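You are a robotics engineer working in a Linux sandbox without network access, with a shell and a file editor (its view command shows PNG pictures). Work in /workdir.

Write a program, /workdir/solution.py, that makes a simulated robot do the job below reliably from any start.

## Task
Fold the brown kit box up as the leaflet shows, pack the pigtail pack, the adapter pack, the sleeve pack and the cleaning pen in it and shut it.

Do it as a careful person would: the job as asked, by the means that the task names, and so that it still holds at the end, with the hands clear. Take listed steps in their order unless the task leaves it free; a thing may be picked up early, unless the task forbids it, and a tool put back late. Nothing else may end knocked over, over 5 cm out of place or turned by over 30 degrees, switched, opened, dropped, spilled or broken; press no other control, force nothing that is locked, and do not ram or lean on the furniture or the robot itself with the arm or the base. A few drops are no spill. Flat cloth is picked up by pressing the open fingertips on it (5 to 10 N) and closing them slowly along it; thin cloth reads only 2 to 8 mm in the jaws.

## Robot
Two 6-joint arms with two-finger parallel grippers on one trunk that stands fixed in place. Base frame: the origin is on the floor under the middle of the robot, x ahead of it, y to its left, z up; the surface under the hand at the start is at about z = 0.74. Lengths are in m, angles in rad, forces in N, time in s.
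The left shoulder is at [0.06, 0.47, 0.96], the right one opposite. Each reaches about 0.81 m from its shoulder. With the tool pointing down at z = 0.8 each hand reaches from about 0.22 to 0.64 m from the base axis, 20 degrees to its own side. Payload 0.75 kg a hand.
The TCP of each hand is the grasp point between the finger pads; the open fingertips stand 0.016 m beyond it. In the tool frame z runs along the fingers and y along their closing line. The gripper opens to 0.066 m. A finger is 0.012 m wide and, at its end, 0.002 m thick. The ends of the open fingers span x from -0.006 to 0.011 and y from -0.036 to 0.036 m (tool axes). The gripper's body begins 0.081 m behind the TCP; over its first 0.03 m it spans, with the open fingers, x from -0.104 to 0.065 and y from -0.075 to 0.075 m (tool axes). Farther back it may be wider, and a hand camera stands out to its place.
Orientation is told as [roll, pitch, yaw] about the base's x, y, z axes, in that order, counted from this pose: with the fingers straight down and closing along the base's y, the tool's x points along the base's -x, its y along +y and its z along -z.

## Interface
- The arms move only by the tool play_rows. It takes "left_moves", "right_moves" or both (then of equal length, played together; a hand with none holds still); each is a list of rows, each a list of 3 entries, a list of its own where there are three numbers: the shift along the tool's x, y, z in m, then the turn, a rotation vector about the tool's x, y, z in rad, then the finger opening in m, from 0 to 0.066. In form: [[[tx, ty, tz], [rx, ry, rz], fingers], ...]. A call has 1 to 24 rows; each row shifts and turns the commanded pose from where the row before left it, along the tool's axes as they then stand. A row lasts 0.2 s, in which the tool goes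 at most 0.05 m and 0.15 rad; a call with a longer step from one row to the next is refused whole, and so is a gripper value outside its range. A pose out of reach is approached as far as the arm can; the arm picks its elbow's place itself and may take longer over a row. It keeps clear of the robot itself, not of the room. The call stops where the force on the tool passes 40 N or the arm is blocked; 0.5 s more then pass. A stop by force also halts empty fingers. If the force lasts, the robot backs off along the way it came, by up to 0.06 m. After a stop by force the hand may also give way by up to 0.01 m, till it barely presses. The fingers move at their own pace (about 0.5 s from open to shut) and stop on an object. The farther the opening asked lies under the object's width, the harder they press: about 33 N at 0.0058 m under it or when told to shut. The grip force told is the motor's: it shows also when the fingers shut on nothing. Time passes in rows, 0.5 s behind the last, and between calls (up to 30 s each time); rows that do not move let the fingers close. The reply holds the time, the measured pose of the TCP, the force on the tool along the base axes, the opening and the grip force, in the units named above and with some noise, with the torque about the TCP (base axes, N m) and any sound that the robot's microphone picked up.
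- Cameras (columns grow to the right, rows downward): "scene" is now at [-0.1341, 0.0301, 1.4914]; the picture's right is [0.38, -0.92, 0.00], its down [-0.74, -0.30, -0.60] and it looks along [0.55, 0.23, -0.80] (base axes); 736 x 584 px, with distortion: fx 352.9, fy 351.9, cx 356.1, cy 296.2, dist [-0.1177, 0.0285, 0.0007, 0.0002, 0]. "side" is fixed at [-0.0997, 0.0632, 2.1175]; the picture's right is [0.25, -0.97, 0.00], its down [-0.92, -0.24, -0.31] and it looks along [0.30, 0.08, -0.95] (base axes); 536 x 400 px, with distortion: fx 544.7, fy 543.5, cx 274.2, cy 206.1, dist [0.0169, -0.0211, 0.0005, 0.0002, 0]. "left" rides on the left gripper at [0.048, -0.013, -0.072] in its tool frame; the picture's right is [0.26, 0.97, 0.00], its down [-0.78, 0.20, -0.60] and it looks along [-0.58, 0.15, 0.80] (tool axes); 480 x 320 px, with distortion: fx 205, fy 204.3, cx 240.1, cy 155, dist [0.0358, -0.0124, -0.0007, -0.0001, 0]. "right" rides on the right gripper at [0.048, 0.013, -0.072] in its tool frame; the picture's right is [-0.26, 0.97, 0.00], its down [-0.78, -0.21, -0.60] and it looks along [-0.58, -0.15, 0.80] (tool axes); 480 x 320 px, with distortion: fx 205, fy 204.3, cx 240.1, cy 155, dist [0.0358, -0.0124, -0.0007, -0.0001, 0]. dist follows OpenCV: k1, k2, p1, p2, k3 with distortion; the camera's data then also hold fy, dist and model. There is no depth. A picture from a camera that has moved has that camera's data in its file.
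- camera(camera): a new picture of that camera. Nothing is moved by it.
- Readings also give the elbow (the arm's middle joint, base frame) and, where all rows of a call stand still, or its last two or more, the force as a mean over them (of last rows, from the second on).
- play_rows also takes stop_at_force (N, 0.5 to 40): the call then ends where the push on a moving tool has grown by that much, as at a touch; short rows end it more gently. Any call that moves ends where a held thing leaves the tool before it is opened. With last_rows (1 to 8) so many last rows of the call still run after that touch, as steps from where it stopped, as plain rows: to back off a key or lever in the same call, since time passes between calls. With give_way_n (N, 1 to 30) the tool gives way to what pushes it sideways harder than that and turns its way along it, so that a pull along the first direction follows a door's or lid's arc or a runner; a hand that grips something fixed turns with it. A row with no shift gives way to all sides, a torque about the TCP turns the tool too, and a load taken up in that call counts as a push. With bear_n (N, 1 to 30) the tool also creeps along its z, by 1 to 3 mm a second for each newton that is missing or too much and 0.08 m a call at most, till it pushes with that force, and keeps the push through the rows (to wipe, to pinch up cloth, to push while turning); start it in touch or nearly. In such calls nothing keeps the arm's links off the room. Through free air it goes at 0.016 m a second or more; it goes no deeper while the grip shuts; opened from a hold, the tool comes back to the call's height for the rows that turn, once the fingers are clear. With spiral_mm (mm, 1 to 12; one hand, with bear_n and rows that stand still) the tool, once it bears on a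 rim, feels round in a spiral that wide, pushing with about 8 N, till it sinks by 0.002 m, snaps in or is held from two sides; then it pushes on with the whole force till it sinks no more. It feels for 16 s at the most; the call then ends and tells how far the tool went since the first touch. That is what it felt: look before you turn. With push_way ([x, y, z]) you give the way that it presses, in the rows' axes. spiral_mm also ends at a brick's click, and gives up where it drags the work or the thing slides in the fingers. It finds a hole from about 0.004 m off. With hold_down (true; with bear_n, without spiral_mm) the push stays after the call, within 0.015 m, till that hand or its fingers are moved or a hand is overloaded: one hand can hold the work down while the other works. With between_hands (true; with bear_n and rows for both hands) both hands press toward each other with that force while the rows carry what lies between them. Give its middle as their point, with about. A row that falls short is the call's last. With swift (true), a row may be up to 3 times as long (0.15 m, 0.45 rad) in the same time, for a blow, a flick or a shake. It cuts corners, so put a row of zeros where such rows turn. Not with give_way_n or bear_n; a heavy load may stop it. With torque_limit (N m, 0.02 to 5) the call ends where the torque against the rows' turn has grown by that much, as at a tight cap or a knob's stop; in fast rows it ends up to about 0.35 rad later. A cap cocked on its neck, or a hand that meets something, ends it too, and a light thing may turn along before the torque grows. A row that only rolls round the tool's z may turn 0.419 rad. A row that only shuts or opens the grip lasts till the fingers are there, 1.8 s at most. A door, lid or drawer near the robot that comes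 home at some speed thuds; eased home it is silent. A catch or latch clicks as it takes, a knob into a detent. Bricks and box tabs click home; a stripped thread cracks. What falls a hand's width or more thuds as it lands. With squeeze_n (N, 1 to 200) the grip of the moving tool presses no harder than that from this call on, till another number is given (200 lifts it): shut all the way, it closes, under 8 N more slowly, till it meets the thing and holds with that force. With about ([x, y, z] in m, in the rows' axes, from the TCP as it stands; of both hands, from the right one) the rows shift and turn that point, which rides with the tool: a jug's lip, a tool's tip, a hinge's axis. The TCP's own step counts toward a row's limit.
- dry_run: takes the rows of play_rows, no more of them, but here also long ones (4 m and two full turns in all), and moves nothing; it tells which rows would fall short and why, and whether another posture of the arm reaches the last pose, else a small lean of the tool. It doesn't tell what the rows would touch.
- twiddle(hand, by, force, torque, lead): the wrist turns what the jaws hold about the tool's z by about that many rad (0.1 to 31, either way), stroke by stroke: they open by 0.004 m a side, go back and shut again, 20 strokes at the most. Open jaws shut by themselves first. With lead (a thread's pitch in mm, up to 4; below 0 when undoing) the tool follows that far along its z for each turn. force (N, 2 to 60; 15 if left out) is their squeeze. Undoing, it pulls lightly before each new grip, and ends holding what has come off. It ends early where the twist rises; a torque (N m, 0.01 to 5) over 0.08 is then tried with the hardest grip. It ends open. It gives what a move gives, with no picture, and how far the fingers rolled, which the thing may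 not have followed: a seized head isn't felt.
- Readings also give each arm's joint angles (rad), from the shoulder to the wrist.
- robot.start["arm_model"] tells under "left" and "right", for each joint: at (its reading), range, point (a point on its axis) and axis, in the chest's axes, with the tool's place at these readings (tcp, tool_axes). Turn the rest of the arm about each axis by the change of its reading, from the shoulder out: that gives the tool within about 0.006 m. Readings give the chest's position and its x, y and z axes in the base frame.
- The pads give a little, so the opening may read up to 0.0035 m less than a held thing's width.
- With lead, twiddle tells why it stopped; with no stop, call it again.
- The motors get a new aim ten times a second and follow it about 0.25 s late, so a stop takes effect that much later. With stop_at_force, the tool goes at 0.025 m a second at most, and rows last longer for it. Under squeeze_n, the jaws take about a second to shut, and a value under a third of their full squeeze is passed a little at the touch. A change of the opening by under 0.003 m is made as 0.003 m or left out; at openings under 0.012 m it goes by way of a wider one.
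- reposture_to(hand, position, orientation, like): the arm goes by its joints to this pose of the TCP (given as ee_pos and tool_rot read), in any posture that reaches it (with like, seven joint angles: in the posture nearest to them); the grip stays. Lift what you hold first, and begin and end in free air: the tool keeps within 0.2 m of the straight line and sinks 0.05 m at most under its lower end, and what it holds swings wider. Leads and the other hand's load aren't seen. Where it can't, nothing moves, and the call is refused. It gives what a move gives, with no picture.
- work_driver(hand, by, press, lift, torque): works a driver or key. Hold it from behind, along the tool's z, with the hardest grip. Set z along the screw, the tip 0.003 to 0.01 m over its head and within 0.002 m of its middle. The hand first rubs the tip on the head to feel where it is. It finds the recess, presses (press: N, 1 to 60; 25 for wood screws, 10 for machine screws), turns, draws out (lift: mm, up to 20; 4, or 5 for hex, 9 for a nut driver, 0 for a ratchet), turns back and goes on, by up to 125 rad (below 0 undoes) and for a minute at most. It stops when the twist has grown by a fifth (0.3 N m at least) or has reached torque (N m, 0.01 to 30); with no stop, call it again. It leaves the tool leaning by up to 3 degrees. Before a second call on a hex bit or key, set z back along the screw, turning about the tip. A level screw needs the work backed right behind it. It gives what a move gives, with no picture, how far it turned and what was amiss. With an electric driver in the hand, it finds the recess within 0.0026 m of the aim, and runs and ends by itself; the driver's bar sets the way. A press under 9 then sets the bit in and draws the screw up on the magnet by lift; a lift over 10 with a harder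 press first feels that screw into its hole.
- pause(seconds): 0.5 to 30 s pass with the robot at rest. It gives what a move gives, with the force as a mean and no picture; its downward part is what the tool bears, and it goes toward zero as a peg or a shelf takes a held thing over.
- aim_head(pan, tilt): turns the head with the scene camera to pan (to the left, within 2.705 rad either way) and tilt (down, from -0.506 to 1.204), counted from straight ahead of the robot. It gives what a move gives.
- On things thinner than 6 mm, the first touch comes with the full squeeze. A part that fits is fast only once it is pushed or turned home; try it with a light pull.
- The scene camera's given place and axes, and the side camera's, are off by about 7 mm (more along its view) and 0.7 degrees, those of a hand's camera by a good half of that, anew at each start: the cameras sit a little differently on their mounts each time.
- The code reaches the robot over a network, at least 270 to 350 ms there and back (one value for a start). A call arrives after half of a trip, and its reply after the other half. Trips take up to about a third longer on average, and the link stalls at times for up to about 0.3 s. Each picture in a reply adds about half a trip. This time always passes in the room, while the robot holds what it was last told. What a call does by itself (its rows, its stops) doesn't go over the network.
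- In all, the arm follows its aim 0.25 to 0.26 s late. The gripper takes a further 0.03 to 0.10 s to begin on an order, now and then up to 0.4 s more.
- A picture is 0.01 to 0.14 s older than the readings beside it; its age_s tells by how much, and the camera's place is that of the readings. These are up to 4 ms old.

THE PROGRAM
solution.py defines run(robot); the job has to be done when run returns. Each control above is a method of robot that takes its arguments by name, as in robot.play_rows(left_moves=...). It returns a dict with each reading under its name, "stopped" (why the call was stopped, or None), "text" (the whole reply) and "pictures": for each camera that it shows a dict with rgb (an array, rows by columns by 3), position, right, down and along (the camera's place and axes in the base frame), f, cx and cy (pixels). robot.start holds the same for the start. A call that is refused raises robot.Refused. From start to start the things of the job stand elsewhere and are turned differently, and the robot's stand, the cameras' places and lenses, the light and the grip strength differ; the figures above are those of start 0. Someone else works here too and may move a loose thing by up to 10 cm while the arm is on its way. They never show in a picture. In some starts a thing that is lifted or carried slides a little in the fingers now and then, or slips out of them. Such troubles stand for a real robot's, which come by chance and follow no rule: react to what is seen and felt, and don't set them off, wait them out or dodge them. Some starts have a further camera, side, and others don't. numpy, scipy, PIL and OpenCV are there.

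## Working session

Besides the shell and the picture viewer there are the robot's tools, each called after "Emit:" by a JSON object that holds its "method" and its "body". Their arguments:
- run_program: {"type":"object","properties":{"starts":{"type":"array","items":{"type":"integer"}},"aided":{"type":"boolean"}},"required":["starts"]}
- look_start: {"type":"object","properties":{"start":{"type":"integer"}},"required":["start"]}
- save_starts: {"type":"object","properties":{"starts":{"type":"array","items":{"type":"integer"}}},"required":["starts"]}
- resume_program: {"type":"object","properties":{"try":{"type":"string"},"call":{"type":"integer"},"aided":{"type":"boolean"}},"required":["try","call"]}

Start 0 reads:
time_s: 0.0
left_ee_pos: [0.3154, 0.1605, 1.0566]
left_tool_rot: [0.01, 0.008, -0.002]
left_force: [-0.4, -0.4, -0.1]
left_ft_torque: [0.01, 0.0, 0.01]
left_grip_width: 0.066
left_grip_force: 0.0
left_joint angles: [0.881, 0.152, 0.0, 1.391, 0.0, 1.614, 0.878]
left_elbow: [0.126, 0.3901, 1.2481]
right_ee_pos: [0.3339, -0.1118, 1.0016]
right_tool_rot: [-0.012, 0.009, 0.004]
right_force: [1.2, 0.9, 0.3]
right_ft_torque: [0.0, 0.02, -0.02]
right_grip_width: 0.066
right_grip_force: 0.0
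right_joint angles: [0.918, 0.337, 0.0, 1.309, 0.0, 1.513, 0.913]
right_elbow: [0.154, -0.3471, 1.2241]
chest position: [0.0, 0.0, 0.9602]
chest axes: [[1.0, -0.0004, 0.0], [0.0004, 1.0, 0.0], [0.0, 0.0, 1.0]]
head pan, tilt: [0.391, 0.929]
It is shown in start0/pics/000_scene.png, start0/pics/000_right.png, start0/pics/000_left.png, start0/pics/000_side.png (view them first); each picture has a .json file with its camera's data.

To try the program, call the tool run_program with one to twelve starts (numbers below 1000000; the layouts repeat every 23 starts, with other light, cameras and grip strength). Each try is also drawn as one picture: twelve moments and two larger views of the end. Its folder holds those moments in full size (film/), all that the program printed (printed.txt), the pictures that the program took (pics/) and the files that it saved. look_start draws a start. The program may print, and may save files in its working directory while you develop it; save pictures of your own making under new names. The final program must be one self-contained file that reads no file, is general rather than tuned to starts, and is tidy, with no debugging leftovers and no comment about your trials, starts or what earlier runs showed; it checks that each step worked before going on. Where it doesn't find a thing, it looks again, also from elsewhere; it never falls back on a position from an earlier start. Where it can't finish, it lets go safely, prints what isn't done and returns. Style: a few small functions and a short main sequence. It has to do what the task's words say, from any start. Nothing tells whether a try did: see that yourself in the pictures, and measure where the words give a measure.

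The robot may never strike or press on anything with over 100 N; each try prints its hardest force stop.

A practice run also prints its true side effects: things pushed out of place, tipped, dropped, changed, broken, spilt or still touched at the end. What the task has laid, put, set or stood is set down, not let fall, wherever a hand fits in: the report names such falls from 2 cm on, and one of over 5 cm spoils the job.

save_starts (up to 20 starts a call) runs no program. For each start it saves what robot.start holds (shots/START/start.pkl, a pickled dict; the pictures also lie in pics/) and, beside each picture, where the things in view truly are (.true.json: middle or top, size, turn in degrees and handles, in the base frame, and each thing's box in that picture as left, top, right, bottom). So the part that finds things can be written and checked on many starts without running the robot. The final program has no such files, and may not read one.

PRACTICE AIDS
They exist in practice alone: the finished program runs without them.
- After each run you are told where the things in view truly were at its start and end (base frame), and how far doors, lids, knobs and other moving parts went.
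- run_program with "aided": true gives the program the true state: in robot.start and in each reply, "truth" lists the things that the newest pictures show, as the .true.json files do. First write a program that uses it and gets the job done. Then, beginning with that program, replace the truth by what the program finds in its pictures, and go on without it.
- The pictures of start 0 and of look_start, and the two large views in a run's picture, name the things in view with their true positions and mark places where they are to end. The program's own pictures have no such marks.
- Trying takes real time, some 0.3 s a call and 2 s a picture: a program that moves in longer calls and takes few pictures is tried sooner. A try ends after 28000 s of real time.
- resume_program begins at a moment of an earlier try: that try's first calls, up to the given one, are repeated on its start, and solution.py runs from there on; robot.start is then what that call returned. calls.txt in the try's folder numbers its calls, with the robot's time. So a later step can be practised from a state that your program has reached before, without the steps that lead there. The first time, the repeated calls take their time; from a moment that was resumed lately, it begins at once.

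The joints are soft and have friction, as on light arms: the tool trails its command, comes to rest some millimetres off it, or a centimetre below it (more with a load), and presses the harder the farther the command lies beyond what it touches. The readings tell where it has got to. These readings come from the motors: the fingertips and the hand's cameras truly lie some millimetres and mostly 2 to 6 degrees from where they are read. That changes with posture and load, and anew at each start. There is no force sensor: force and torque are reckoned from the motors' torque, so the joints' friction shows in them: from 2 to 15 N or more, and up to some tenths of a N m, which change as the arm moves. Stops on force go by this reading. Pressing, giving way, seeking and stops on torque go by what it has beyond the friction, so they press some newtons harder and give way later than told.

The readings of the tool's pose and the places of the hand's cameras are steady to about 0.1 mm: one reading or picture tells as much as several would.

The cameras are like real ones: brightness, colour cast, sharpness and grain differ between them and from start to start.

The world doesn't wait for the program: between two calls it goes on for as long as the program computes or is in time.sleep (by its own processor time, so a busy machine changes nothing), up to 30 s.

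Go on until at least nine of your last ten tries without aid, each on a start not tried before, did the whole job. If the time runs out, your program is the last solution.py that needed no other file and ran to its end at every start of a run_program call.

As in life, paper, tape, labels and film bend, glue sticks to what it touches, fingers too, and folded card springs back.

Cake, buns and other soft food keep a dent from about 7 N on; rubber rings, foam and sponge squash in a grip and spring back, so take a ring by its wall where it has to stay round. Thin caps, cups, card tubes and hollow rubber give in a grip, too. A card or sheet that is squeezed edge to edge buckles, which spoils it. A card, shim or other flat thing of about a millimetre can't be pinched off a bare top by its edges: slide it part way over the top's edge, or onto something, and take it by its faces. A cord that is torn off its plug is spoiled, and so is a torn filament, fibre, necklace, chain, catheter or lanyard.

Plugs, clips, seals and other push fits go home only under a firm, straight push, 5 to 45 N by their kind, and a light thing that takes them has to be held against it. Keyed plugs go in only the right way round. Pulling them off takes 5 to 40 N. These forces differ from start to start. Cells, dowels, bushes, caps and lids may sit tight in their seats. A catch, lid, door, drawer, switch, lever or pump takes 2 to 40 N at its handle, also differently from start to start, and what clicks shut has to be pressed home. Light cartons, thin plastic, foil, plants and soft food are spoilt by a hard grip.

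```bash
cd /workdir; ls -laR . | head -50; cat start0/pics/*.json; nproc; free -g; python3 -c "import cv2, numpy, scipy; print(cv2.__version__, numpy.__version__, scipy.__version__)"
```

```text
.:
total 16
drwxr-xr-x  4 agent agent 4096 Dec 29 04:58 .
drwxr-xr-x 22 root  root  4096 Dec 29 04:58 ..
drwxr-xr-x  2 agent agent 4096 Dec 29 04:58 pics
drwxr-xr-x  3 agent agent 4096 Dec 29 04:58 start0

./pics:
total 8
drwxr-xr-x 2 agent agent 4096 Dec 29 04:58 .
drwxr-xr-x 4 agent agent 4096 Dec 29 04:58 ..

./start0:
total 12
drwxr-xr-x 3 agent agent 4096 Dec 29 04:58 .
drwxr-xr-x 4 agent agent 4096 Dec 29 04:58 ..
drwxr-xr-x 2 agent agent 4096 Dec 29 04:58 pics

./start0/pics:
total 1392
drwxr-xr-x 2 agent agent   4096 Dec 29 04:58 .
drwxr-xr-x 3 agent agent   4096 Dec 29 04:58 ..
-rw-r--r-- 1 agent agent    277 Jan  1  1970 000_left.json
-rw-r--r-- 1 agent agent 236173 Jan  1  1970 000_left.png
-rw-r--r-- 1 agent agent    281 Jan  1  1970 000_right.json
-rw-r--r-- 1 agent agent 185021 Jan  1  1970 000_right.png
-rw-r--r-- 1 agent agent    277 Jan  1  1970 000_scene.json
-rw-r--r-- 1 agent agent 631362 Jan  1  1970 000_scene.png
-rw-r--r-- 1 agent agent    274 Jan  1  1970 000_side.json
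-rw-r--r-- 1 agent agent 336181 Jan  1  1970 000_side.png
{"position": [0.2672, 0.1466, 1.1286], "right": [-0.2536, 0.9673, 0.0126], "down": [0.7807, 0.1969, 0.5931], "along": [0.5712, 0.1603, -0.805], "f": 205.0, "cx": 240.1, "cy": 155.0, "fy": 204.3, "dist": [0.0358, -0.0124, -0.0007, -0.0001, 0], "model": "radial", "age_s": 0.042}{"position": [0.2866, -0.0983, 1.0743], "right": [0.2527, 0.9674, -0.0149], "down": [0.7813, -0.1949, 0.5929], "along": [0.5707, -0.1614, -0.8051], "f": 205.0, "cx": 240.1, "cy": 155.0, "fy": 204.3, "dist": [0.0358, -0.0124, -0.0007, -0.0001, 0], "model": "radial", "age_s": 0.045}{"position": [-0.1341, 0.0301, 1.4914], "right": [0.3802, -0.9249, 0.0], "down": [-0.7403, -0.3043, -0.5994], "along": [0.5544, 0.2279, -0.8004], "f": 352.9, "cx": 356.1, "cy": 296.2, "fy": 351.9, "dist": [-0.1177, 0.0285, 0.0007, 0.0002, 0], "model": "radial", "age_s": 0.047}{"position": [-0.0997, 0.0632, 2.1175], "right": [0.249, -0.9685, 0.0], "down": [-0.92, -0.2365, -0.3126], "along": [0.3027, 0.0778, -0.9499], "f": 544.7, "cx": 274.2, "cy": 206.1, "fy": 543.5, "dist": [0.0169, -0.0211, 0.0005, 0.0002, 0], "model": "radial", "age_s": 0.053}2
               total        used        free      shared  buff/cache   available
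Mem:               3           0           3           0           0           3
Swap:              0           0           0
4.12.0 2.3.5 1.16.1
```

View /workdir/start0/pics/000_scene.png

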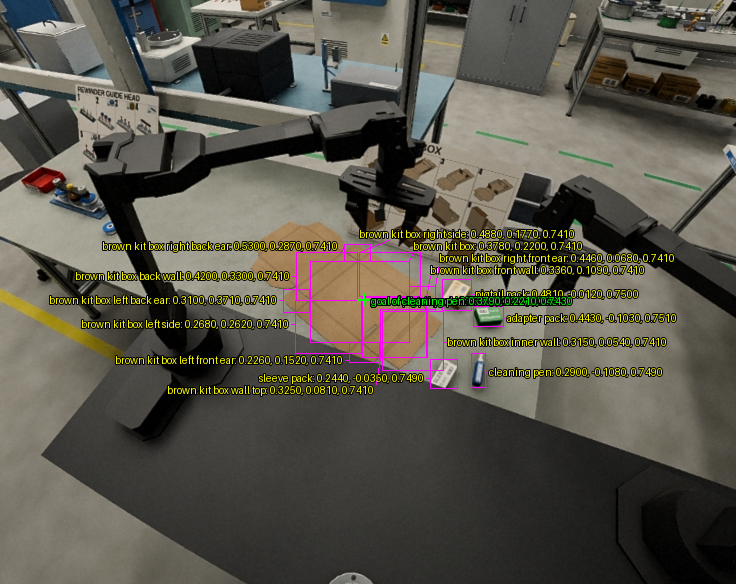

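View /workdir/start0/pics/000_right.png

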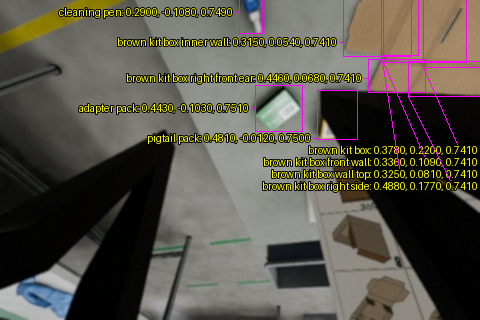

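View /workdir/start0/pics/000_left.png

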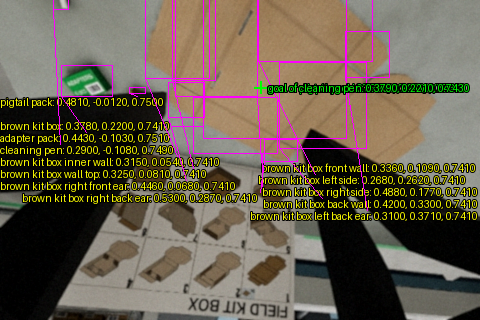

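View /workdir/start0/pics/000_side.png

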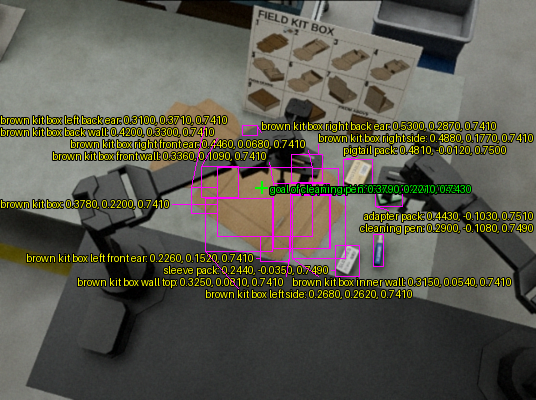

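Emit:
{"method": "save_starts", "body": {"starts": [0,1,2,3,4,5,6,7,8,9,10,11,12,13,14,15,16,17,18,19]}}

```text
shots/0: start.pkl, pics/000_scene.true.json, pics/000_right.true.json, pics/000_left.true.json, pics/000_side.true.json
shots/1: start.pkl, pics/000_scene.true.json, pics/000_right.true.json, pics/000_left.true.json, pics/000_side.true.json
shots/2: start.pkl, pics/000_scene.true.json, pics/000_right.true.json, pics/000_left.true.json, pics/000_side.true.json
shots/3: start.pkl, pics/000_scene.true.json, pics/000_right.true.json, pics/000_left.true.json, pics/000_side.true.json
shots/4: start.pkl, pics/000_scene.true.json, pics/000_right.true.json, pics/000_left.true.json, pics/000_side.true.json
shots/5: start.pkl, pics/000_scene.true.json, pics/000_right.true.json, pics/000_left.true.json, pics/000_side.true.json
shots/6: start.pkl, pics/000_scene.true.json, pics/000_right.true.json, pics/000_left.true.json, pics/000_side.true.json
shots/7: start.pkl, pics/000_scene.true.json, pics/000_right.true.json, pics/000_left.true.json, pics/000_side.true.json
shots/8: start.pkl, pics/000_scene.true.json, pics/000_right.true.json, pics/000_left.true.json, pics/000_side.true.json
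shots/9: start.pkl, pics/000_scene.true.json, pics/000_right.true.json, pics/000_left.true.json, pics/000_side.true.json
shots/10: start.pkl, pics/000_scene.true.json, pics/000_right.true.json, pics/000_left.true.json, pics/000_side.true.json
shots/11: start.pkl, pics/000_scene.true.json, pics/000_right.true.json, pics/000_left.true.json, pics/000_side.true.json
shots/12: start.pkl, pics/000_scene.true.json, pics/000_right.true.json, pics/000_left.true.json, pics/000_side.true.json
shots/13: start.pkl, pics/000_scene.true.json, pics/000_right.true.json, pics/000_left.true.json, pics/000_side.true.json
shots/14: start.pkl, pics/000_scene.true.json, pics/000_right.true.json, pics/000_left.true.json, pics/000_side.true.json
shots/15: start.pkl, pics/000_scene.true.json, pics/000_right.true.json, pics/000_left.true.json, pics/000_side.true.json
shots/16: start.pkl, pics/000_scene.true.json, pics/000_right.true.json, pics/000_left.true.json, pics/000_side.true.json
shots/17: start.pkl, pics/000_scene.true.json, pics/000_right.true.json, pics/000_left.true.json, pics/000_side.true.json
shots/18: start.pkl, pics/000_scene.true.json, pics/000_right.true.json, pics/000_left.true.json, pics/000_side.true.json
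shots/19: start.pkl, pics/000_scene.true.json, pics/000_right.true.json, pics/000_left.true.json, pics/000_side.true.json
```

Emit:
{"method": "save_starts", "body": {"starts": [20,21,22]}}

```text
shots/20: start.pkl, pics/000_scene.true.json, pics/000_right.true.json, pics/000_left.true.json, pics/000_side.true.json
shots/21: start.pkl, pics/000_scene.true.json, pics/000_right.true.json, pics/000_left.true.json, pics/000_side.true.json
shots/22: start.pkl, pics/000_scene.true.json, pics/000_right.true.json, pics/000_left.true.json, pics/000_side.true.json
```

```bash
cd /workdir; ls shots/0 shots/0/pics; cat shots/0/pics/000_scene.true.json; echo; python3 -c "
import pickle
d=pickle.load(open('shots/0/start.pkl','rb'))
for k,v in d.items():
    if k=='pictures':
        for c,p in v.items(): print(c,{a:(b if a!='rgb' else b.shape) for a,b in p.items()})
    else: print(k,repr(v))
"
```

```text
shots/0:
pics
start.pkl

shots/0/pics:
000_left.json
000_left.png
000_left.true.json
000_right.json
000_right.png
000_right.true.json
000_scene.json
000_scene.png
000_scene.true.json
000_side.json
000_side.png
000_side.true.json
{"time_s": 0.0, "things": [{"name": "brown kit box", "centre": [0.378, 0.22, 0.741], "size": [0.183, 0.183, 0.003], "yaw": -21.0, "tilt": 0, "foot_top_z": [0.74, 0.743], "box": [310, 261, 409, 342]}, {"name": "pigtail pack", "centre": [0.481, -0.012, 0.75], "size": [0.075, 0.048, 0.02], "yaw": -12.0, "tilt": 0, "foot_top_z": [0.74, 0.76], "box": [442, 279, 471, 310]}, {"name": "brown kit box inside", "top": [0.379, 0.221, 0.743], "size": [0.156, 0.146], "yaw": -21.0}, {"name": "adapter pack", "centre": [0.443, -0.103, 0.751], "size": [0.06, 0.042, 0.022], "yaw": 118.0, "tilt": 0, "foot_top_z": [0.74, 0.762], "box": [473, 306, 503, 326]}, {"name": "sleeve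 pack", "centre": [0.244, -0.035, 0.749], "size": [0.07, 0.034, 0.018], "yaw": -13.0, "tilt": 0, "foot_top_z": [0.74, 0.758], "box": [430, 359, 457, 388]}, {"name": "cleaning pen", "centre": [0.29, -0.108, 0.749], "size": [0.082, 0.018, 0.018], "yaw": 3.0, "tilt": 0, "foot_top_z": [0.74, 0.758], "box": [471, 353, 485, 387]}, {"name": "brown kit box inner wall", "centre": [0.315, 0.054, 0.741], "handles": [[0.308, 0.037, 0.741]], "moves": "turns", "axis": [-0.93, 0.36, 0.0], "pivot": [0.324, 0.078, 0.741], "now": -0.0, "shut_open": [90.0, 0.0], "box": [382, 311, 443, 370]}, {"name": "brown kit box front wall", "centre": [0.336, 0.109, 0.741], "moves": "turns", "axis": [-0.93, 0.36, 0.0], "pivot": [0.345, 0.134, 0.741], "now": -0.0, "shut_open": [90.0, 0.0], "box": [362, 297, 426, 357]}, {"name": "brown kit box wall top", "centre": [0.325, 0.081, 0.741], "moves": "turns", "axis": [-0.93, 0.36, 0.0], "pivot": [0.326, 0.084, 0.741], "now": -0.0, "shut_open": [90.0, 0.0], "box": [380, 309, 427, 357]}, {"name": "brown kit box left front ear", "centre": [0.226, 0.152, 0.741], "handles": [[0.228, 0.127, 0.741]], "moves": "turns", "axis": [-0.93, 0.36, 0.0], "pivot": [0.236, 0.18, 0.741], "now": -0.0, "shut_open": [90.0, 0.0], "box": [349, 342, 379, 362]}, {"name": "brown kit box left side", "centre": [0.268, 0.262, 0.741], "moves": "turns", "axis": [0.36, 0.93, 0.0], "pivot": [0.293, 0.252, 0.741], "now": 0.0, "shut_open": [90.0, 0.0], "box": [295, 300, 361, 353]}, {"name": "brown kit box right front ear", "centre": [0.446, 0.068, 0.741], "handles": [[0.434, 0.048, 0.741]], "moves": "turns", "axis": [-0.93, 0.36, 0.0], "pivot": [0.457, 0.095, 0.741], "now": -0.0, "shut_open": [90.0, 0.0], "box": [409, 286, 435, 309]}, {"name": "brown kit box right side", "centre": [0.488, 0.177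, 0.741], "moves": "turns", "axis": [-0.36, -0.93, 0.0], "pivot": [0.463, 0.187, 0.741], "now": 0.0, "shut_open": [90.0, 0.0], "box": [359, 252, 420, 296]}, {"name": "brown kit box back wall", "centre": [0.42, 0.33, 0.741], "moves": "turns", "axis": [0.93, -0.36, 0.0], "pivot": [0.411, 0.305, 0.741], "now": -0.0, "shut_open": [90.0, 0.0], "box": [296, 252, 357, 300]}, {"name": "brown kit box left back ear", "centre": [0.31, 0.371, 0.741], "handles": [[0.328, 0.389, 0.741]], "moves": "turns", "axis": [0.93, -0.36, 0.0], "pivot": [0.299, 0.344, 0.741], "now": 0.0, "shut_open": [90.0, 0.0], "box": [283, 289, 309, 312]}, {"name": "brown kit box right back ear", "centre": [0.53, 0.287, 0.741], "handles": [[0.534, 0.31, 0.741]], "moves": "turns", "axis": [0.93, -0.36, 0.0], "pivot": [0.52, 0.26, 0.741], "now": 0.0, "shut_open": [90.0, 0.0], "box": [344, 244, 370, 261]}]}
stopped None
text 'time_s: 0.0\nleft_ee_pos: [0.3154, 0.1605, 1.0566]\nleft_tool_rot: [0.01, 0.008, -0.002]\nleft_force: [-0.4, -0.4, -0.1]\nleft_ft_torque: [0.01, 0.0, 0.01]\nleft_grip_width: 0.066\nleft_grip_force: 0.0\nleft_joint angles: [0.881, 0.152, 0.0, 1.391, 0.0, 1.614, 0.878]\nleft_elbow: [0.126, 0.3901, 1.2481]\nright_ee_pos: [0.3339, -0.1118, 1.0016]\nright_tool_rot: [-0.012, 0.009, 0.004]\nright_force: [1.2, 0.9, 0.3]\nright_ft_torque: [0.0, 0.02, -0.02]\nright_grip_width: 0.066\nright_grip_force: 0.0\nright_joint angles: [0.918, 0.337, 0.0, 1.309, 0.0, 1.513, 0.913]\nright_elbow: [0.154, -0.3471, 1.2241]\nchest position: [0.0, 0.0, 0.9602]\nchest axes: [[1.0, -0.0004, 0.0], [0.0004, 1.0, 0.0], [0.0, 0.0, 1.0]]\nhead pan, tilt: [0.391, 0.929]'
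time_s 0.0
left_ee_pos [0.3154, 0.1605, 1.0566]
left_tool_rot [0.01, 0.008, -0.002]
left_force [-0.4, -0.4, -0.1]
left_ft_torque [0.01, 0.0, 0.01]
left_grip_width 0.066
left_grip_force 0.0
left_joint angles [0.881, 0.152, 0.0, 1.391, 0.0, 1.614, 0.878]
left_elbow [0.126, 0.3901, 1.2481]
right_ee_pos [0.3339, -0.1118, 1.0016]
right_tool_rot [-0.012, 0.009, 0.004]
right_force [1.2, 0.9, 0.3]
right_ft_torque [0.0, 0.02, -0.02]
right_grip_width 0.066
right_grip_force 0.0
right_joint angles [0.918, 0.337, 0.0, 1.309, 0.0, 1.513, 0.913]
right_elbow [0.154, -0.3471, 1.2241]
chest position [0.0, 0.0, 0.9602]
chest axes [[1.0, -0.0004, 0.0], [0.0004, 1.0, 0.0], [0.0, 0.0, 1.0]]
head pan, tilt [0.391, 0.929]
scene {'position': array([-0.1341,  0.0301,  1.4914]), 'right': array([ 0.3802, -0.9249,  0.    ]), 'down': array([-0.7403, -0.3043, -0.5994]), 'along': array([ 0.5544,  0.2279, -0.8004]), 'f': 352.9, 'cx': 356.1, 'cy': 296.2, 'fy': 351.9, 'dist': array([-0.1177,  0.0285,  0.0007,  0.0002,  0.    ]), 'model': 'radial', 'age_s': 0.047, 'rgb': (584, 736, 3)}
right {'position': array([ 0.2866, -0.0983,  1.0743]), 'right': array([ 0.2527,  0.9674, -0.0149]), 'down': array([ 0.7813, -0.1949,  0.5929]), 'along': array([ 0.5707, -0.1614, -0.8051]), 'f': 205.0, 'cx': 240.1, 'cy': 155.0, 'fy': 204.3, 'dist': array([ 0.0358, -0.0124, -0.0007, -0.0001,  0.    ]), 'model': 'radial', 'age_s': 0.045, 'rgb': (320, 480, 3)}
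left {'position': array([0.2672, 0.1466, 1.1286]), 'right': array([-0.2536,  0.9673,  0.0126]), 'down': array([0.7807, 0.1969, 0.5931]), 'along': array([ 0.5712,  0.1603, -0.805 ]), 'f': 205.0, 'cx': 240.1, 'cy': 155.0, 'fy': 204.3, 'dist': array([ 0.0358, -0.0124, -0.0007, -0.0001,  0.    ]), 'model': 'radial', 'age_s': 0.042, 'rgb': (320, 480, 3)}
side {'position': array([-0.0997,  0.0632,  2.1175]), 'right': array([ 0.249 , -0.9685,  0.    ]), 'down': array([-0.92  , -0.2365, -0.3126]), 'along': array([ 0.3027,  0.0778, -0.9499]), 'f': 544.7, 'cx': 274.2, 'cy': 206.1, 'fy': 543.5, 'dist': array([ 0.0169, -0.0211,  0.0005,  0.0002,  0.    ]), 'model': 'radial', 'age_s': 0.053, 'rgb': (400, 536, 3)}
arm_model {'left': {'at': [0.88104, 0.15115, 0.0, 1.39033, 0.00017, 1.61495, 0.8779], 'range': [[-3.05433, 3.05433], [-1.81514, 1.22173], [0.0, 0.0], [0.03491, 3.10669], [-3.05433, 3.05433], [-1.8326, 2.19911], [-3.05433, 3.05433]], 'point': [[0.06, 0.47, -0.048], [0.06, 0.47, 0.0], [0.06, 0.47, 0.0], [0.1262, 0.3897, 0.2876], [0.2534, 0.2355, 0.2935], [0.3171, 0.1584, 0.2964], [0.3161, 0.1596, 0.1917]], 'axis': [[0.0, 0.0, -1.0], [0.7714, 0.6364, 0.0], [0.0, 0.0, 0.0], [0.7714, 0.6364, 0.0], [-0.6361, 0.771, -0.0293], [0.7714, 0.6364, -0.0002], [0.0096, -0.0113, 0.9999]], 'slides': [False, False, False, False, False, False, False], 'tcp': [0.3152, 0.1607, 0.0967], 'tool_axes': [[-1.0, 0.0022, 0.0088], [0.0023, 0.9999, 0.0112], [-0.0088, 0.0113, -0.9999]]}, 'right': {'at': [0.91769, 0.3365, 0.0, 1.30882, 0.00017, 1.51268, 0.91333], 'range': [[-3.05433, 3.05433], [-1.81514, 1.22173], [0.0, 0.0], [0.03491, 3.10669], [-3.05433, 3.05433], [-1.8326, 2.19911], [-3.05433, 3.05433]], 'point': [[0.06, -0.47, -0.0481], [0.06, -0.47, 0.0], [0.06, -0.47, 0.0], [0.1543, -0.3467, 0.2635],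 [0.2755, -0.1883, 0.2486], [0.3361, -0.1091, 0.2412], [0.3351, -0.1104, 0.1364]], 'axis': [[0.0, 0.0, 1.0], [-0.7943, 0.6076, 0.0], [0.0, 0.0, 0.0], [-0.7943, 0.6076, 0.0], [0.6059, 0.7921, -0.0744], [-0.7942, 0.6076, 0.0002], [-0.0101, -0.013, -0.9999]], 'slides': [False, False, False, False, False, False, False], 'tcp': [0.3342, -0.1116, 0.0415], 'tool_axes': [[-1.0, -0.0036, 0.0094], [-0.0037, 0.9999, -0.0129], [-0.0093, -0.013, -0.9999]]}}
```

View /workdir/shots/0/pics/000_scene.png

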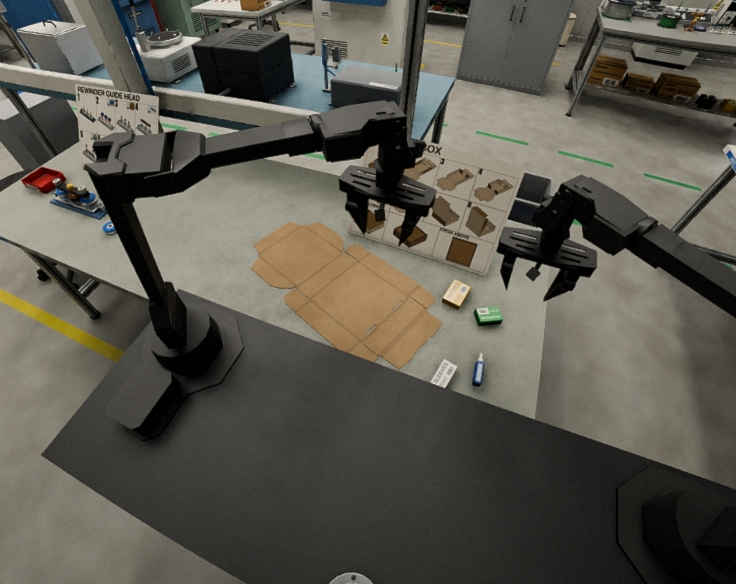

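```bash
cd /workdir; mkdir -p dev; cat > dev/ov.py <<'E'
import json,pickle,numpy as np,cv2,glob
ims=[]
for s in range(23):
    d=pickle.load(open(f'shots/{s}/start.pkl','rb'))
    T={}
    for f in glob.glob(f'shots/{s}/pics/*.true.json'):
        for t in json.load(open(f))['things']: T[t['name']]=t
    b=T['brown kit box']
    print(s,list(d['pictures']),d['pictures']['scene']['rgb'].shape,d['pictures']['scene']['position'],'box',b['centre'],b['size'],b['yaw'],T['brown kit box inside']['size'])
    print('    ',[(n.split()[0],T[n]['centre'][:2],T[n]['yaw'],T[n]['size']) for n in ['pigtail pack','adapter pack','sleeve pack','cleaning pen'] if n in T])
    print('    other',[n for n in T if not n.startswith('brown') and n not in ['pigtail pack','adapter pack','sleeve pack','cleaning pen']], d['arm_model']['left']['point'][1], d['chest position'])
    ims.append(cv2.resize(d['pictures']['scene']['rgb'][:,:,::-1],(490,390)))
ims.append(ims[0]*0)
for k in range(2):
    cv2.imwrite(f'dev/ov{k}.png',np.vstack([np.hstack(ims[k*12+i*4:k*12+i*4+4]) for i in range(3)]))
E
python3 dev/ov.py
```

```text
0 ['scene', 'right', 'left', 'side'] (584, 736, 3) [-0.1341  0.0301  1.4914] box [0.378, 0.22, 0.741] [0.183, 0.183, 0.003] -21.0 [0.156, 0.146]
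     [('pigtail', [0.481, -0.012], -12.0, [0.075, 0.048, 0.02]), ('adapter', [0.443, -0.103], 118.0, [0.06, 0.042, 0.022]), ('sleeve', [0.244, -0.035], -13.0, [0.07, 0.034, 0.018]), ('cleaning', [0.29, -0.108], 3.0, [0.082, 0.018, 0.018])]
    other [] [0.06, 0.47, 0.0] [0.0, 0.0, 0.9602]
1 ['scene', 'right', 'left', 'side'] (584, 736, 3) [-0.131   0.0161  1.4899] box [0.419, 0.138, 0.741] [0.183, 0.183, 0.003] -15.0 [0.156, 0.146]
     [('pigtail', [0.556, -0.209], 132.0, [0.075, 0.048, 0.02]), ('adapter', [0.514, -0.115], -15.0, [0.06, 0.042, 0.022]), ('sleeve', [0.373, -0.144], -89.0, [0.07, 0.034, 0.018]), ('cleaning', [0.264, -0.143], -105.0, [0.082, 0.018, 0.018])]
    other [] [0.06, 0.47, 0.0] [-0.0001, 0.0, 0.96]
2 ['scene', 'right', 'left', 'side'] (584, 736, 3) [-0.1394 -0.0062  1.4798] box [0.36, 0.152, 0.741] [0.183, 0.183, 0.003] 7.0 [0.156, 0.146]
     [('pigtail', [0.523, -0.174], -86.0, [0.075, 0.048, 0.02]), ('adapter', [0.446, -0.165], 168.0, [0.06, 0.042, 0.022]), ('sleeve', [0.365, -0.141], -91.0, [0.07, 0.034, 0.018]), ('cleaning', [0.285, -0.123], 79.0, [0.082, 0.018, 0.018])]
    other [] [0.06, 0.47, 0.0] [0.0, 0.0001, 0.9598]
3 ['scene', 'right', 'left', 'side'] (584, 736, 3) [-0.1199 -0.0093  1.5041] box [0.367, 0.068, 0.741] [0.183, 0.183, 0.003] 31.0 [0.156, 0.146]
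     [('pigtail', [0.535, -0.273], 49.0, [0.075, 0.048, 0.02]), ('adapter', [0.379, -0.199], 112.0, [0.06, 0.042, 0.022]), ('sleeve', [0.635, -0.193], -166.0, [0.07, 0.034, 0.018]), ('cleaning', [0.477, -0.171], -128.0, [0.082, 0.018, 0.018])]
    other [] [0.06, 0.47, 0.0] [-0.0001, -0.0, 0.9598]
4 ['scene', 'right', 'left', 'side'] (584, 736, 3) [-0.1441 -0.0033  1.4757] box [0.272, 0.097, 0.741] [0.183, 0.183, 0.003] 32.0 [0.156, 0.146]
     [('pigtail', [0.601, 0.156], 158.0, [0.075, 0.048, 0.02]), ('adapter', [0.544, -0.006], 178.0, [0.06, 0.042, 0.022]), ('sleeve', [0.568, -0.161], 116.0, [0.07, 0.034, 0.018]), ('cleaning', [0.45, -0.175], -73.0, [0.082, 0.018, 0.018])]
    other ['leaflet'] [0.06, 0.47, 0.0] [-0.0, -0.0001, 0.96]
5 ['scene', 'right', 'left', 'side'] (584, 736, 3) [-0.1333 -0.0224  1.4892] box [0.323, 0.05, 0.741] [0.183, 0.183, 0.003] -24.0 [0.156, 0.146]
     [('pigtail', [0.492, -0.23], -60.0, [0.075, 0.048, 0.02]), ('adapter', [0.23, -0.307], -36.0, [0.06, 0.042, 0.022]), ('sleeve', [0.379, -0.344], 175.0, [0.07, 0.034, 0.018]), ('cleaning', [0.367, -0.213], 2.0, [0.082, 0.018, 0.018])]
    other [] [0.06, 0.47, 0.0] [0.0001, -0.0002, 0.9599]
6 ['scene', 'right', 'left', 'side'] (584, 736, 3) [-0.1367  0.0031  1.4821] box [0.318, 0.203, 0.741] [0.183, 0.183, 0.003] 25.0 [0.156, 0.146]
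     [('pigtail', [0.599, -0.069], 142.0, [0.075, 0.048, 0.02]), ('adapter', [0.494, -0.012], 74.0, [0.06, 0.042, 0.022]), ('sleeve', [0.241, -0.071], 107.0, [0.07, 0.034, 0.018]), ('cleaning', [0.378, -0.127], 47.0, [0.082, 0.018, 0.018])]
    other ['leaflet'] [0.06, 0.47, 0.0] [-0.0001, -0.0001, 0.9601]
7 ['scene', 'right', 'left', 'side'] (584, 736, 3) [-0.1244 -0.0138  1.498 ] box [0.398, 0.134, 0.741] [0.183, 0.183, 0.003] 4.0 [0.156, 0.146]
     [('pigtail', [0.546, -0.128], 83.0, [0.075, 0.048, 0.02]), ('adapter', [0.391, -0.226], 18.0, [0.06, 0.042, 0.022]), ('sleeve', [0.463, -0.126], 102.0, [0.07, 0.034, 0.018]), ('cleaning', [0.318, -0.105], -67.0, [0.082, 0.018, 0.018])]
    other [] [0.06, 0.47, 0.0] [-0.0001, -0.0002, 0.96]
8 ['scene', 'right', 'left', 'side'] (584, 736, 3) [-0.1225 -0.0125  1.5005] box [0.283, 0.143, 0.741] [0.183, 0.183, 0.003] 4.0 [0.156, 0.146]
     [('pigtail', [0.247, -0.232], 170.0, [0.075, 0.048, 0.02]), ('adapter', [0.311, -0.126], -109.0, [0.06, 0.042, 0.022]), ('sleeve', [0.509, -0.272], -128.0, [0.07, 0.034, 0.018]), ('cleaning', [0.441, -0.178], -49.0, [0.082, 0.018, 0.018])]
    other [] [0.06, 0.47, 0.0] [-0.0001, -0.0001, 0.96]
9 ['scene', 'right', 'left', 'side'] (584, 736, 3) [-0.1381 -0.0222  1.4842] box [0.345, 0.05, 0.741] [0.183, 0.183, 0.003] 16.0 [0.156, 0.146]
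     [('pigtail', [0.477, -0.225], -162.0, [0.075, 0.048, 0.02]), ('adapter', [0.618, -0.141], 86.0, [0.06, 0.042, 0.022]), ('sleeve', [0.362, -0.258], -140.0, [0.07, 0.034, 0.018]), ('cleaning', [0.206, -0.188], -113.0, [0.082, 0.018, 0.018])]
    other [] [0.06, 0.47, 0.0] [-0.0001, -0.0001, 0.9599]
10 ['scene', 'right', 'left', 'side'] (584, 736, 3) [-0.1224  0.0219  1.5038] box [0.395, 0.222, 0.741] [0.183, 0.183, 0.003] 4.0 [0.156, 0.146]
     [('pigtail', [0.546, -0.124], -32.0, [0.075, 0.048, 0.02]), ('adapter', [0.57, -0.025], -37.0, [0.06, 0.042, 0.022]), ('sleeve', [0.349, -0.163], -117.0, [0.07, 0.034, 0.018]), ('cleaning', [0.34, -0.056], -97.0, [0.082, 0.018, 0.018])]
    other [] [0.06, 0.47, 0.0] [0.0001, -0.0001, 0.9602]
11 ['scene', 'right', 'left', 'side'] (584, 736, 3) [-0.1207  0.0131  1.5034] box [0.401, 0.119, 0.741] [0.183, 0.183, 0.003] -13.0 [0.156, 0.146]
     [('pigtail', [0.536, -0.2], 69.0, [0.075, 0.048, 0.02]), ('adapter', [0.441, -0.12], 9.0, [0.06, 0.042, 0.022]), ('sleeve', [0.334, -0.24], 85.0, [0.07, 0.034, 0.018]), ('cleaning', [0.299, -0.135], 42.0, [0.082, 0.018, 0.018])]
    other [] [0.06, 0.47, 0.0] [-0.0001, -0.0001, 0.9599]
12 ['scene', 'right', 'left', 'side'] (584, 736, 3) [-0.1244  0.0055  1.4966] box [0.375, 0.16, 0.741] [0.183, 0.183, 0.003] 11.0 [0.156, 0.146]
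     [('pigtail', [0.317, -0.119], 172.0, [0.075, 0.048, 0.02]), ('adapter', [0.568, -0.152], 118.0, [0.06, 0.042, 0.022]), ('sleeve', [0.394, -0.238], 94.0, [0.07, 0.034, 0.018]), ('cleaning', [0.237, -0.176], -106.0, [0.082, 0.018, 0.018])]
    other [] [0.06, 0.47, 0.0] [0.0001, -0.0001, 0.96]
13 ['scene', 'right', 'left', 'side'] (584, 736, 3) [-0.1315  0.0273  1.4931] box [0.249, 0.192, 0.741] [0.183, 0.183, 0.003] -2.0 [0.156, 0.146]
     [('pigtail', [0.479, 0.066], 141.0, [0.075, 0.048, 0.02]), ('adapter', [0.409, -0.168], 13.0, [0.06, 0.042, 0.022]), ('sleeve', [0.269, -0.157], -69.0, [0.07, 0.034, 0.018]), ('cleaning', [0.368, -0.037], -175.0, [0.082, 0.018, 0.018])]
    other ['leaflet'] [0.06, 0.47, 0.0] [0.0002, -0.0, 0.96]
14 ['scene', 'right', 'left', 'side'] (584, 736, 3) [-1.4200e-01 -8.0000e-04  1.4773e+00] box [0.359, 0.162, 0.741] [0.183, 0.183, 0.003] 22.0 [0.156, 0.146]
     [('pigtail', [0.554, -0.081], -41.0, [0.075, 0.048, 0.02]), ('adapter', [0.574, -0.198], -153.0, [0.06, 0.042, 0.022]), ('sleeve', [0.44, -0.16], -132.0, [0.07, 0.034, 0.018]), ('cleaning', [0.247, -0.277], -76.0, [0.082, 0.018, 0.018])]
    other [] [0.06, 0.47, 0.0] [0.0001, 0.0, 0.96]
15 ['scene', 'right', 'left', 'side'] (584, 736, 3) [-0.1356  0.0141  1.4846] box [0.378, 0.188, 0.741] [0.183, 0.183, 0.003] 29.0 [0.156, 0.146]
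     [('pigtail', [0.578, -0.051], -79.0, [0.075, 0.048, 0.02]), ('adapter', [0.428, -0.15], -95.0, [0.06, 0.042, 0.022]), ('sleeve', [0.339, -0.141], -64.0, [0.07, 0.034, 0.018]), ('cleaning', [0.248, -0.008], 79.0, [0.082, 0.018, 0.018])]
    other [] [0.06, 0.47, 0.0] [-0.0, -0.0003, 0.9602]
16 ['scene', 'right', 'left', 'side'] (584, 736, 3) [-0.1286  0.0066  1.4911] box [0.315, 0.001, 0.741] [0.183, 0.183, 0.003] 33.0 [0.156, 0.146]
     [('pigtail', [0.495, -0.264], -128.0, [0.075, 0.048, 0.02]), ('adapter', [0.395, -0.274], 164.0, [0.06, 0.042, 0.022]), ('sleeve', [0.306, -0.285], 156.0, [0.07, 0.034, 0.018]), ('cleaning', [0.225, -0.226], -98.0, [0.082, 0.018, 0.018])]
    other [] [0.06, 0.47, 0.0] [0.0, 0.0, 0.96]
17 ['scene', 'right', 'left', 'side'] (584, 736, 3) [-0.119   0.0032  1.5049] box [0.394, 0.193, 0.741] [0.183, 0.183, 0.003] 7.0 [0.156, 0.146]
     [('pigtail', [0.543, -0.183], -88.0, [0.075, 0.048, 0.02]), ('adapter', [0.51, -0.056], -81.0, [0.06, 0.042, 0.022]), ('sleeve', [0.407, -0.178], -158.0, [0.07, 0.034, 0.018]), ('cleaning', [0.24, -0.053], -89.0, [0.082, 0.018, 0.018])]
    other [] [0.06, 0.47, 0.0] [0.0001, -0.0001, 0.9601]
18 ['scene', 'right', 'left', 'side'] (584, 736, 3) [-0.1327  0.0309  1.4934] box [0.326, 0.26, 0.741] [0.183, 0.183, 0.003] -12.0 [0.156, 0.146]
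     [('pigtail', [0.436, -0.112], 100.0, [0.075, 0.048, 0.02]), ('adapter', [0.461, 0.004], -71.0, [0.06, 0.042, 0.022]), ('sleeve', [0.232, -0.023], 168.0, [0.07, 0.034, 0.018]), ('cleaning', [0.266, -0.146], 127.0, [0.082, 0.018, 0.018])]
    other [] [0.06, 0.47, 0.0] [-0.0001, 0.0, 0.9602]
19 ['scene', 'right', 'left', 'side'] (584, 736, 3) [-0.1275  0.0141  1.4937] box [0.372, 0.156, 0.741] [0.183, 0.183, 0.003] 9.0 [0.156, 0.146]
     [('pigtail', [0.601, -0.181], -88.0, [0.075, 0.048, 0.02]), ('adapter', [0.521, -0.093], -91.0, [0.06, 0.042, 0.022]), ('sleeve', [0.381, -0.241], 167.0, [0.07, 0.034, 0.018]), ('cleaning', [0.428, -0.13], 6.0, [0.082, 0.018, 0.018])]
    other [] [0.06, 0.47, 0.0] [-0.0001, -0.0001, 0.9599]
20 ['scene', 'right', 'left', 'side'] (584, 736, 3) [-0.1271  0.0123  1.4939] box [0.302, 0.184, 0.741] [0.183, 0.183, 0.003] 17.0 [0.156, 0.146]
     [('pigtail', [0.436, -0.204], 178.0, [0.075, 0.048, 0.02]), ('adapter', [0.484, -0.047], 163.0, [0.06, 0.042, 0.022]), ('sleeve', [0.235, -0.113], -51.0, [0.07, 0.034, 0.018]), ('cleaning', [0.321, -0.085], -51.0, [0.082, 0.018, 0.018])]
    other ['leaflet'] [0.06, 0.47, 0.0] [0.0001, -0.0001, 0.9599]
21 ['scene', 'right', 'left', 'side'] (584, 736, 3) [-0.1267 -0.0145  1.4951] box [0.351, 0.104, 0.741] [0.183, 0.183, 0.003] 30.0 [0.156, 0.146]
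     [('pigtail', [0.627, -0.14], -125.0, [0.075, 0.048, 0.02]), ('adapter', [0.491, -0.155], -27.0, [0.06, 0.042, 0.022]), ('sleeve', [0.238, -0.246], 4.0, [0.07, 0.034, 0.018]), ('cleaning', [0.375, -0.203], 151.0, [0.082, 0.018, 0.018])]
    other [] [0.06, 0.47, 0.0] [0.0, 0.0, 0.96]
22 ['scene', 'right', 'left', 'side'] (584, 736, 3) [-0.1385 -0.0134  1.4816] box [0.314, 0.131, 0.741] [0.183, 0.183, 0.003] -14.0 [0.156, 0.146]
     [('pigtail', [0.517, 0.057], -16.0, [0.075, 0.048, 0.02]), ('adapter', [0.507, -0.03], 19.0, [0.06, 0.042, 0.022]), ('sleeve', [0.311, -0.098], 164.0, [0.07, 0.034, 0.018]), ('cleaning', [0.383, -0.191], -33.0, [0.082, 0.018, 0.018])]
    other [] [0.06, 0.47, 0.0] [0.0001, -0.0001, 0.96]
```

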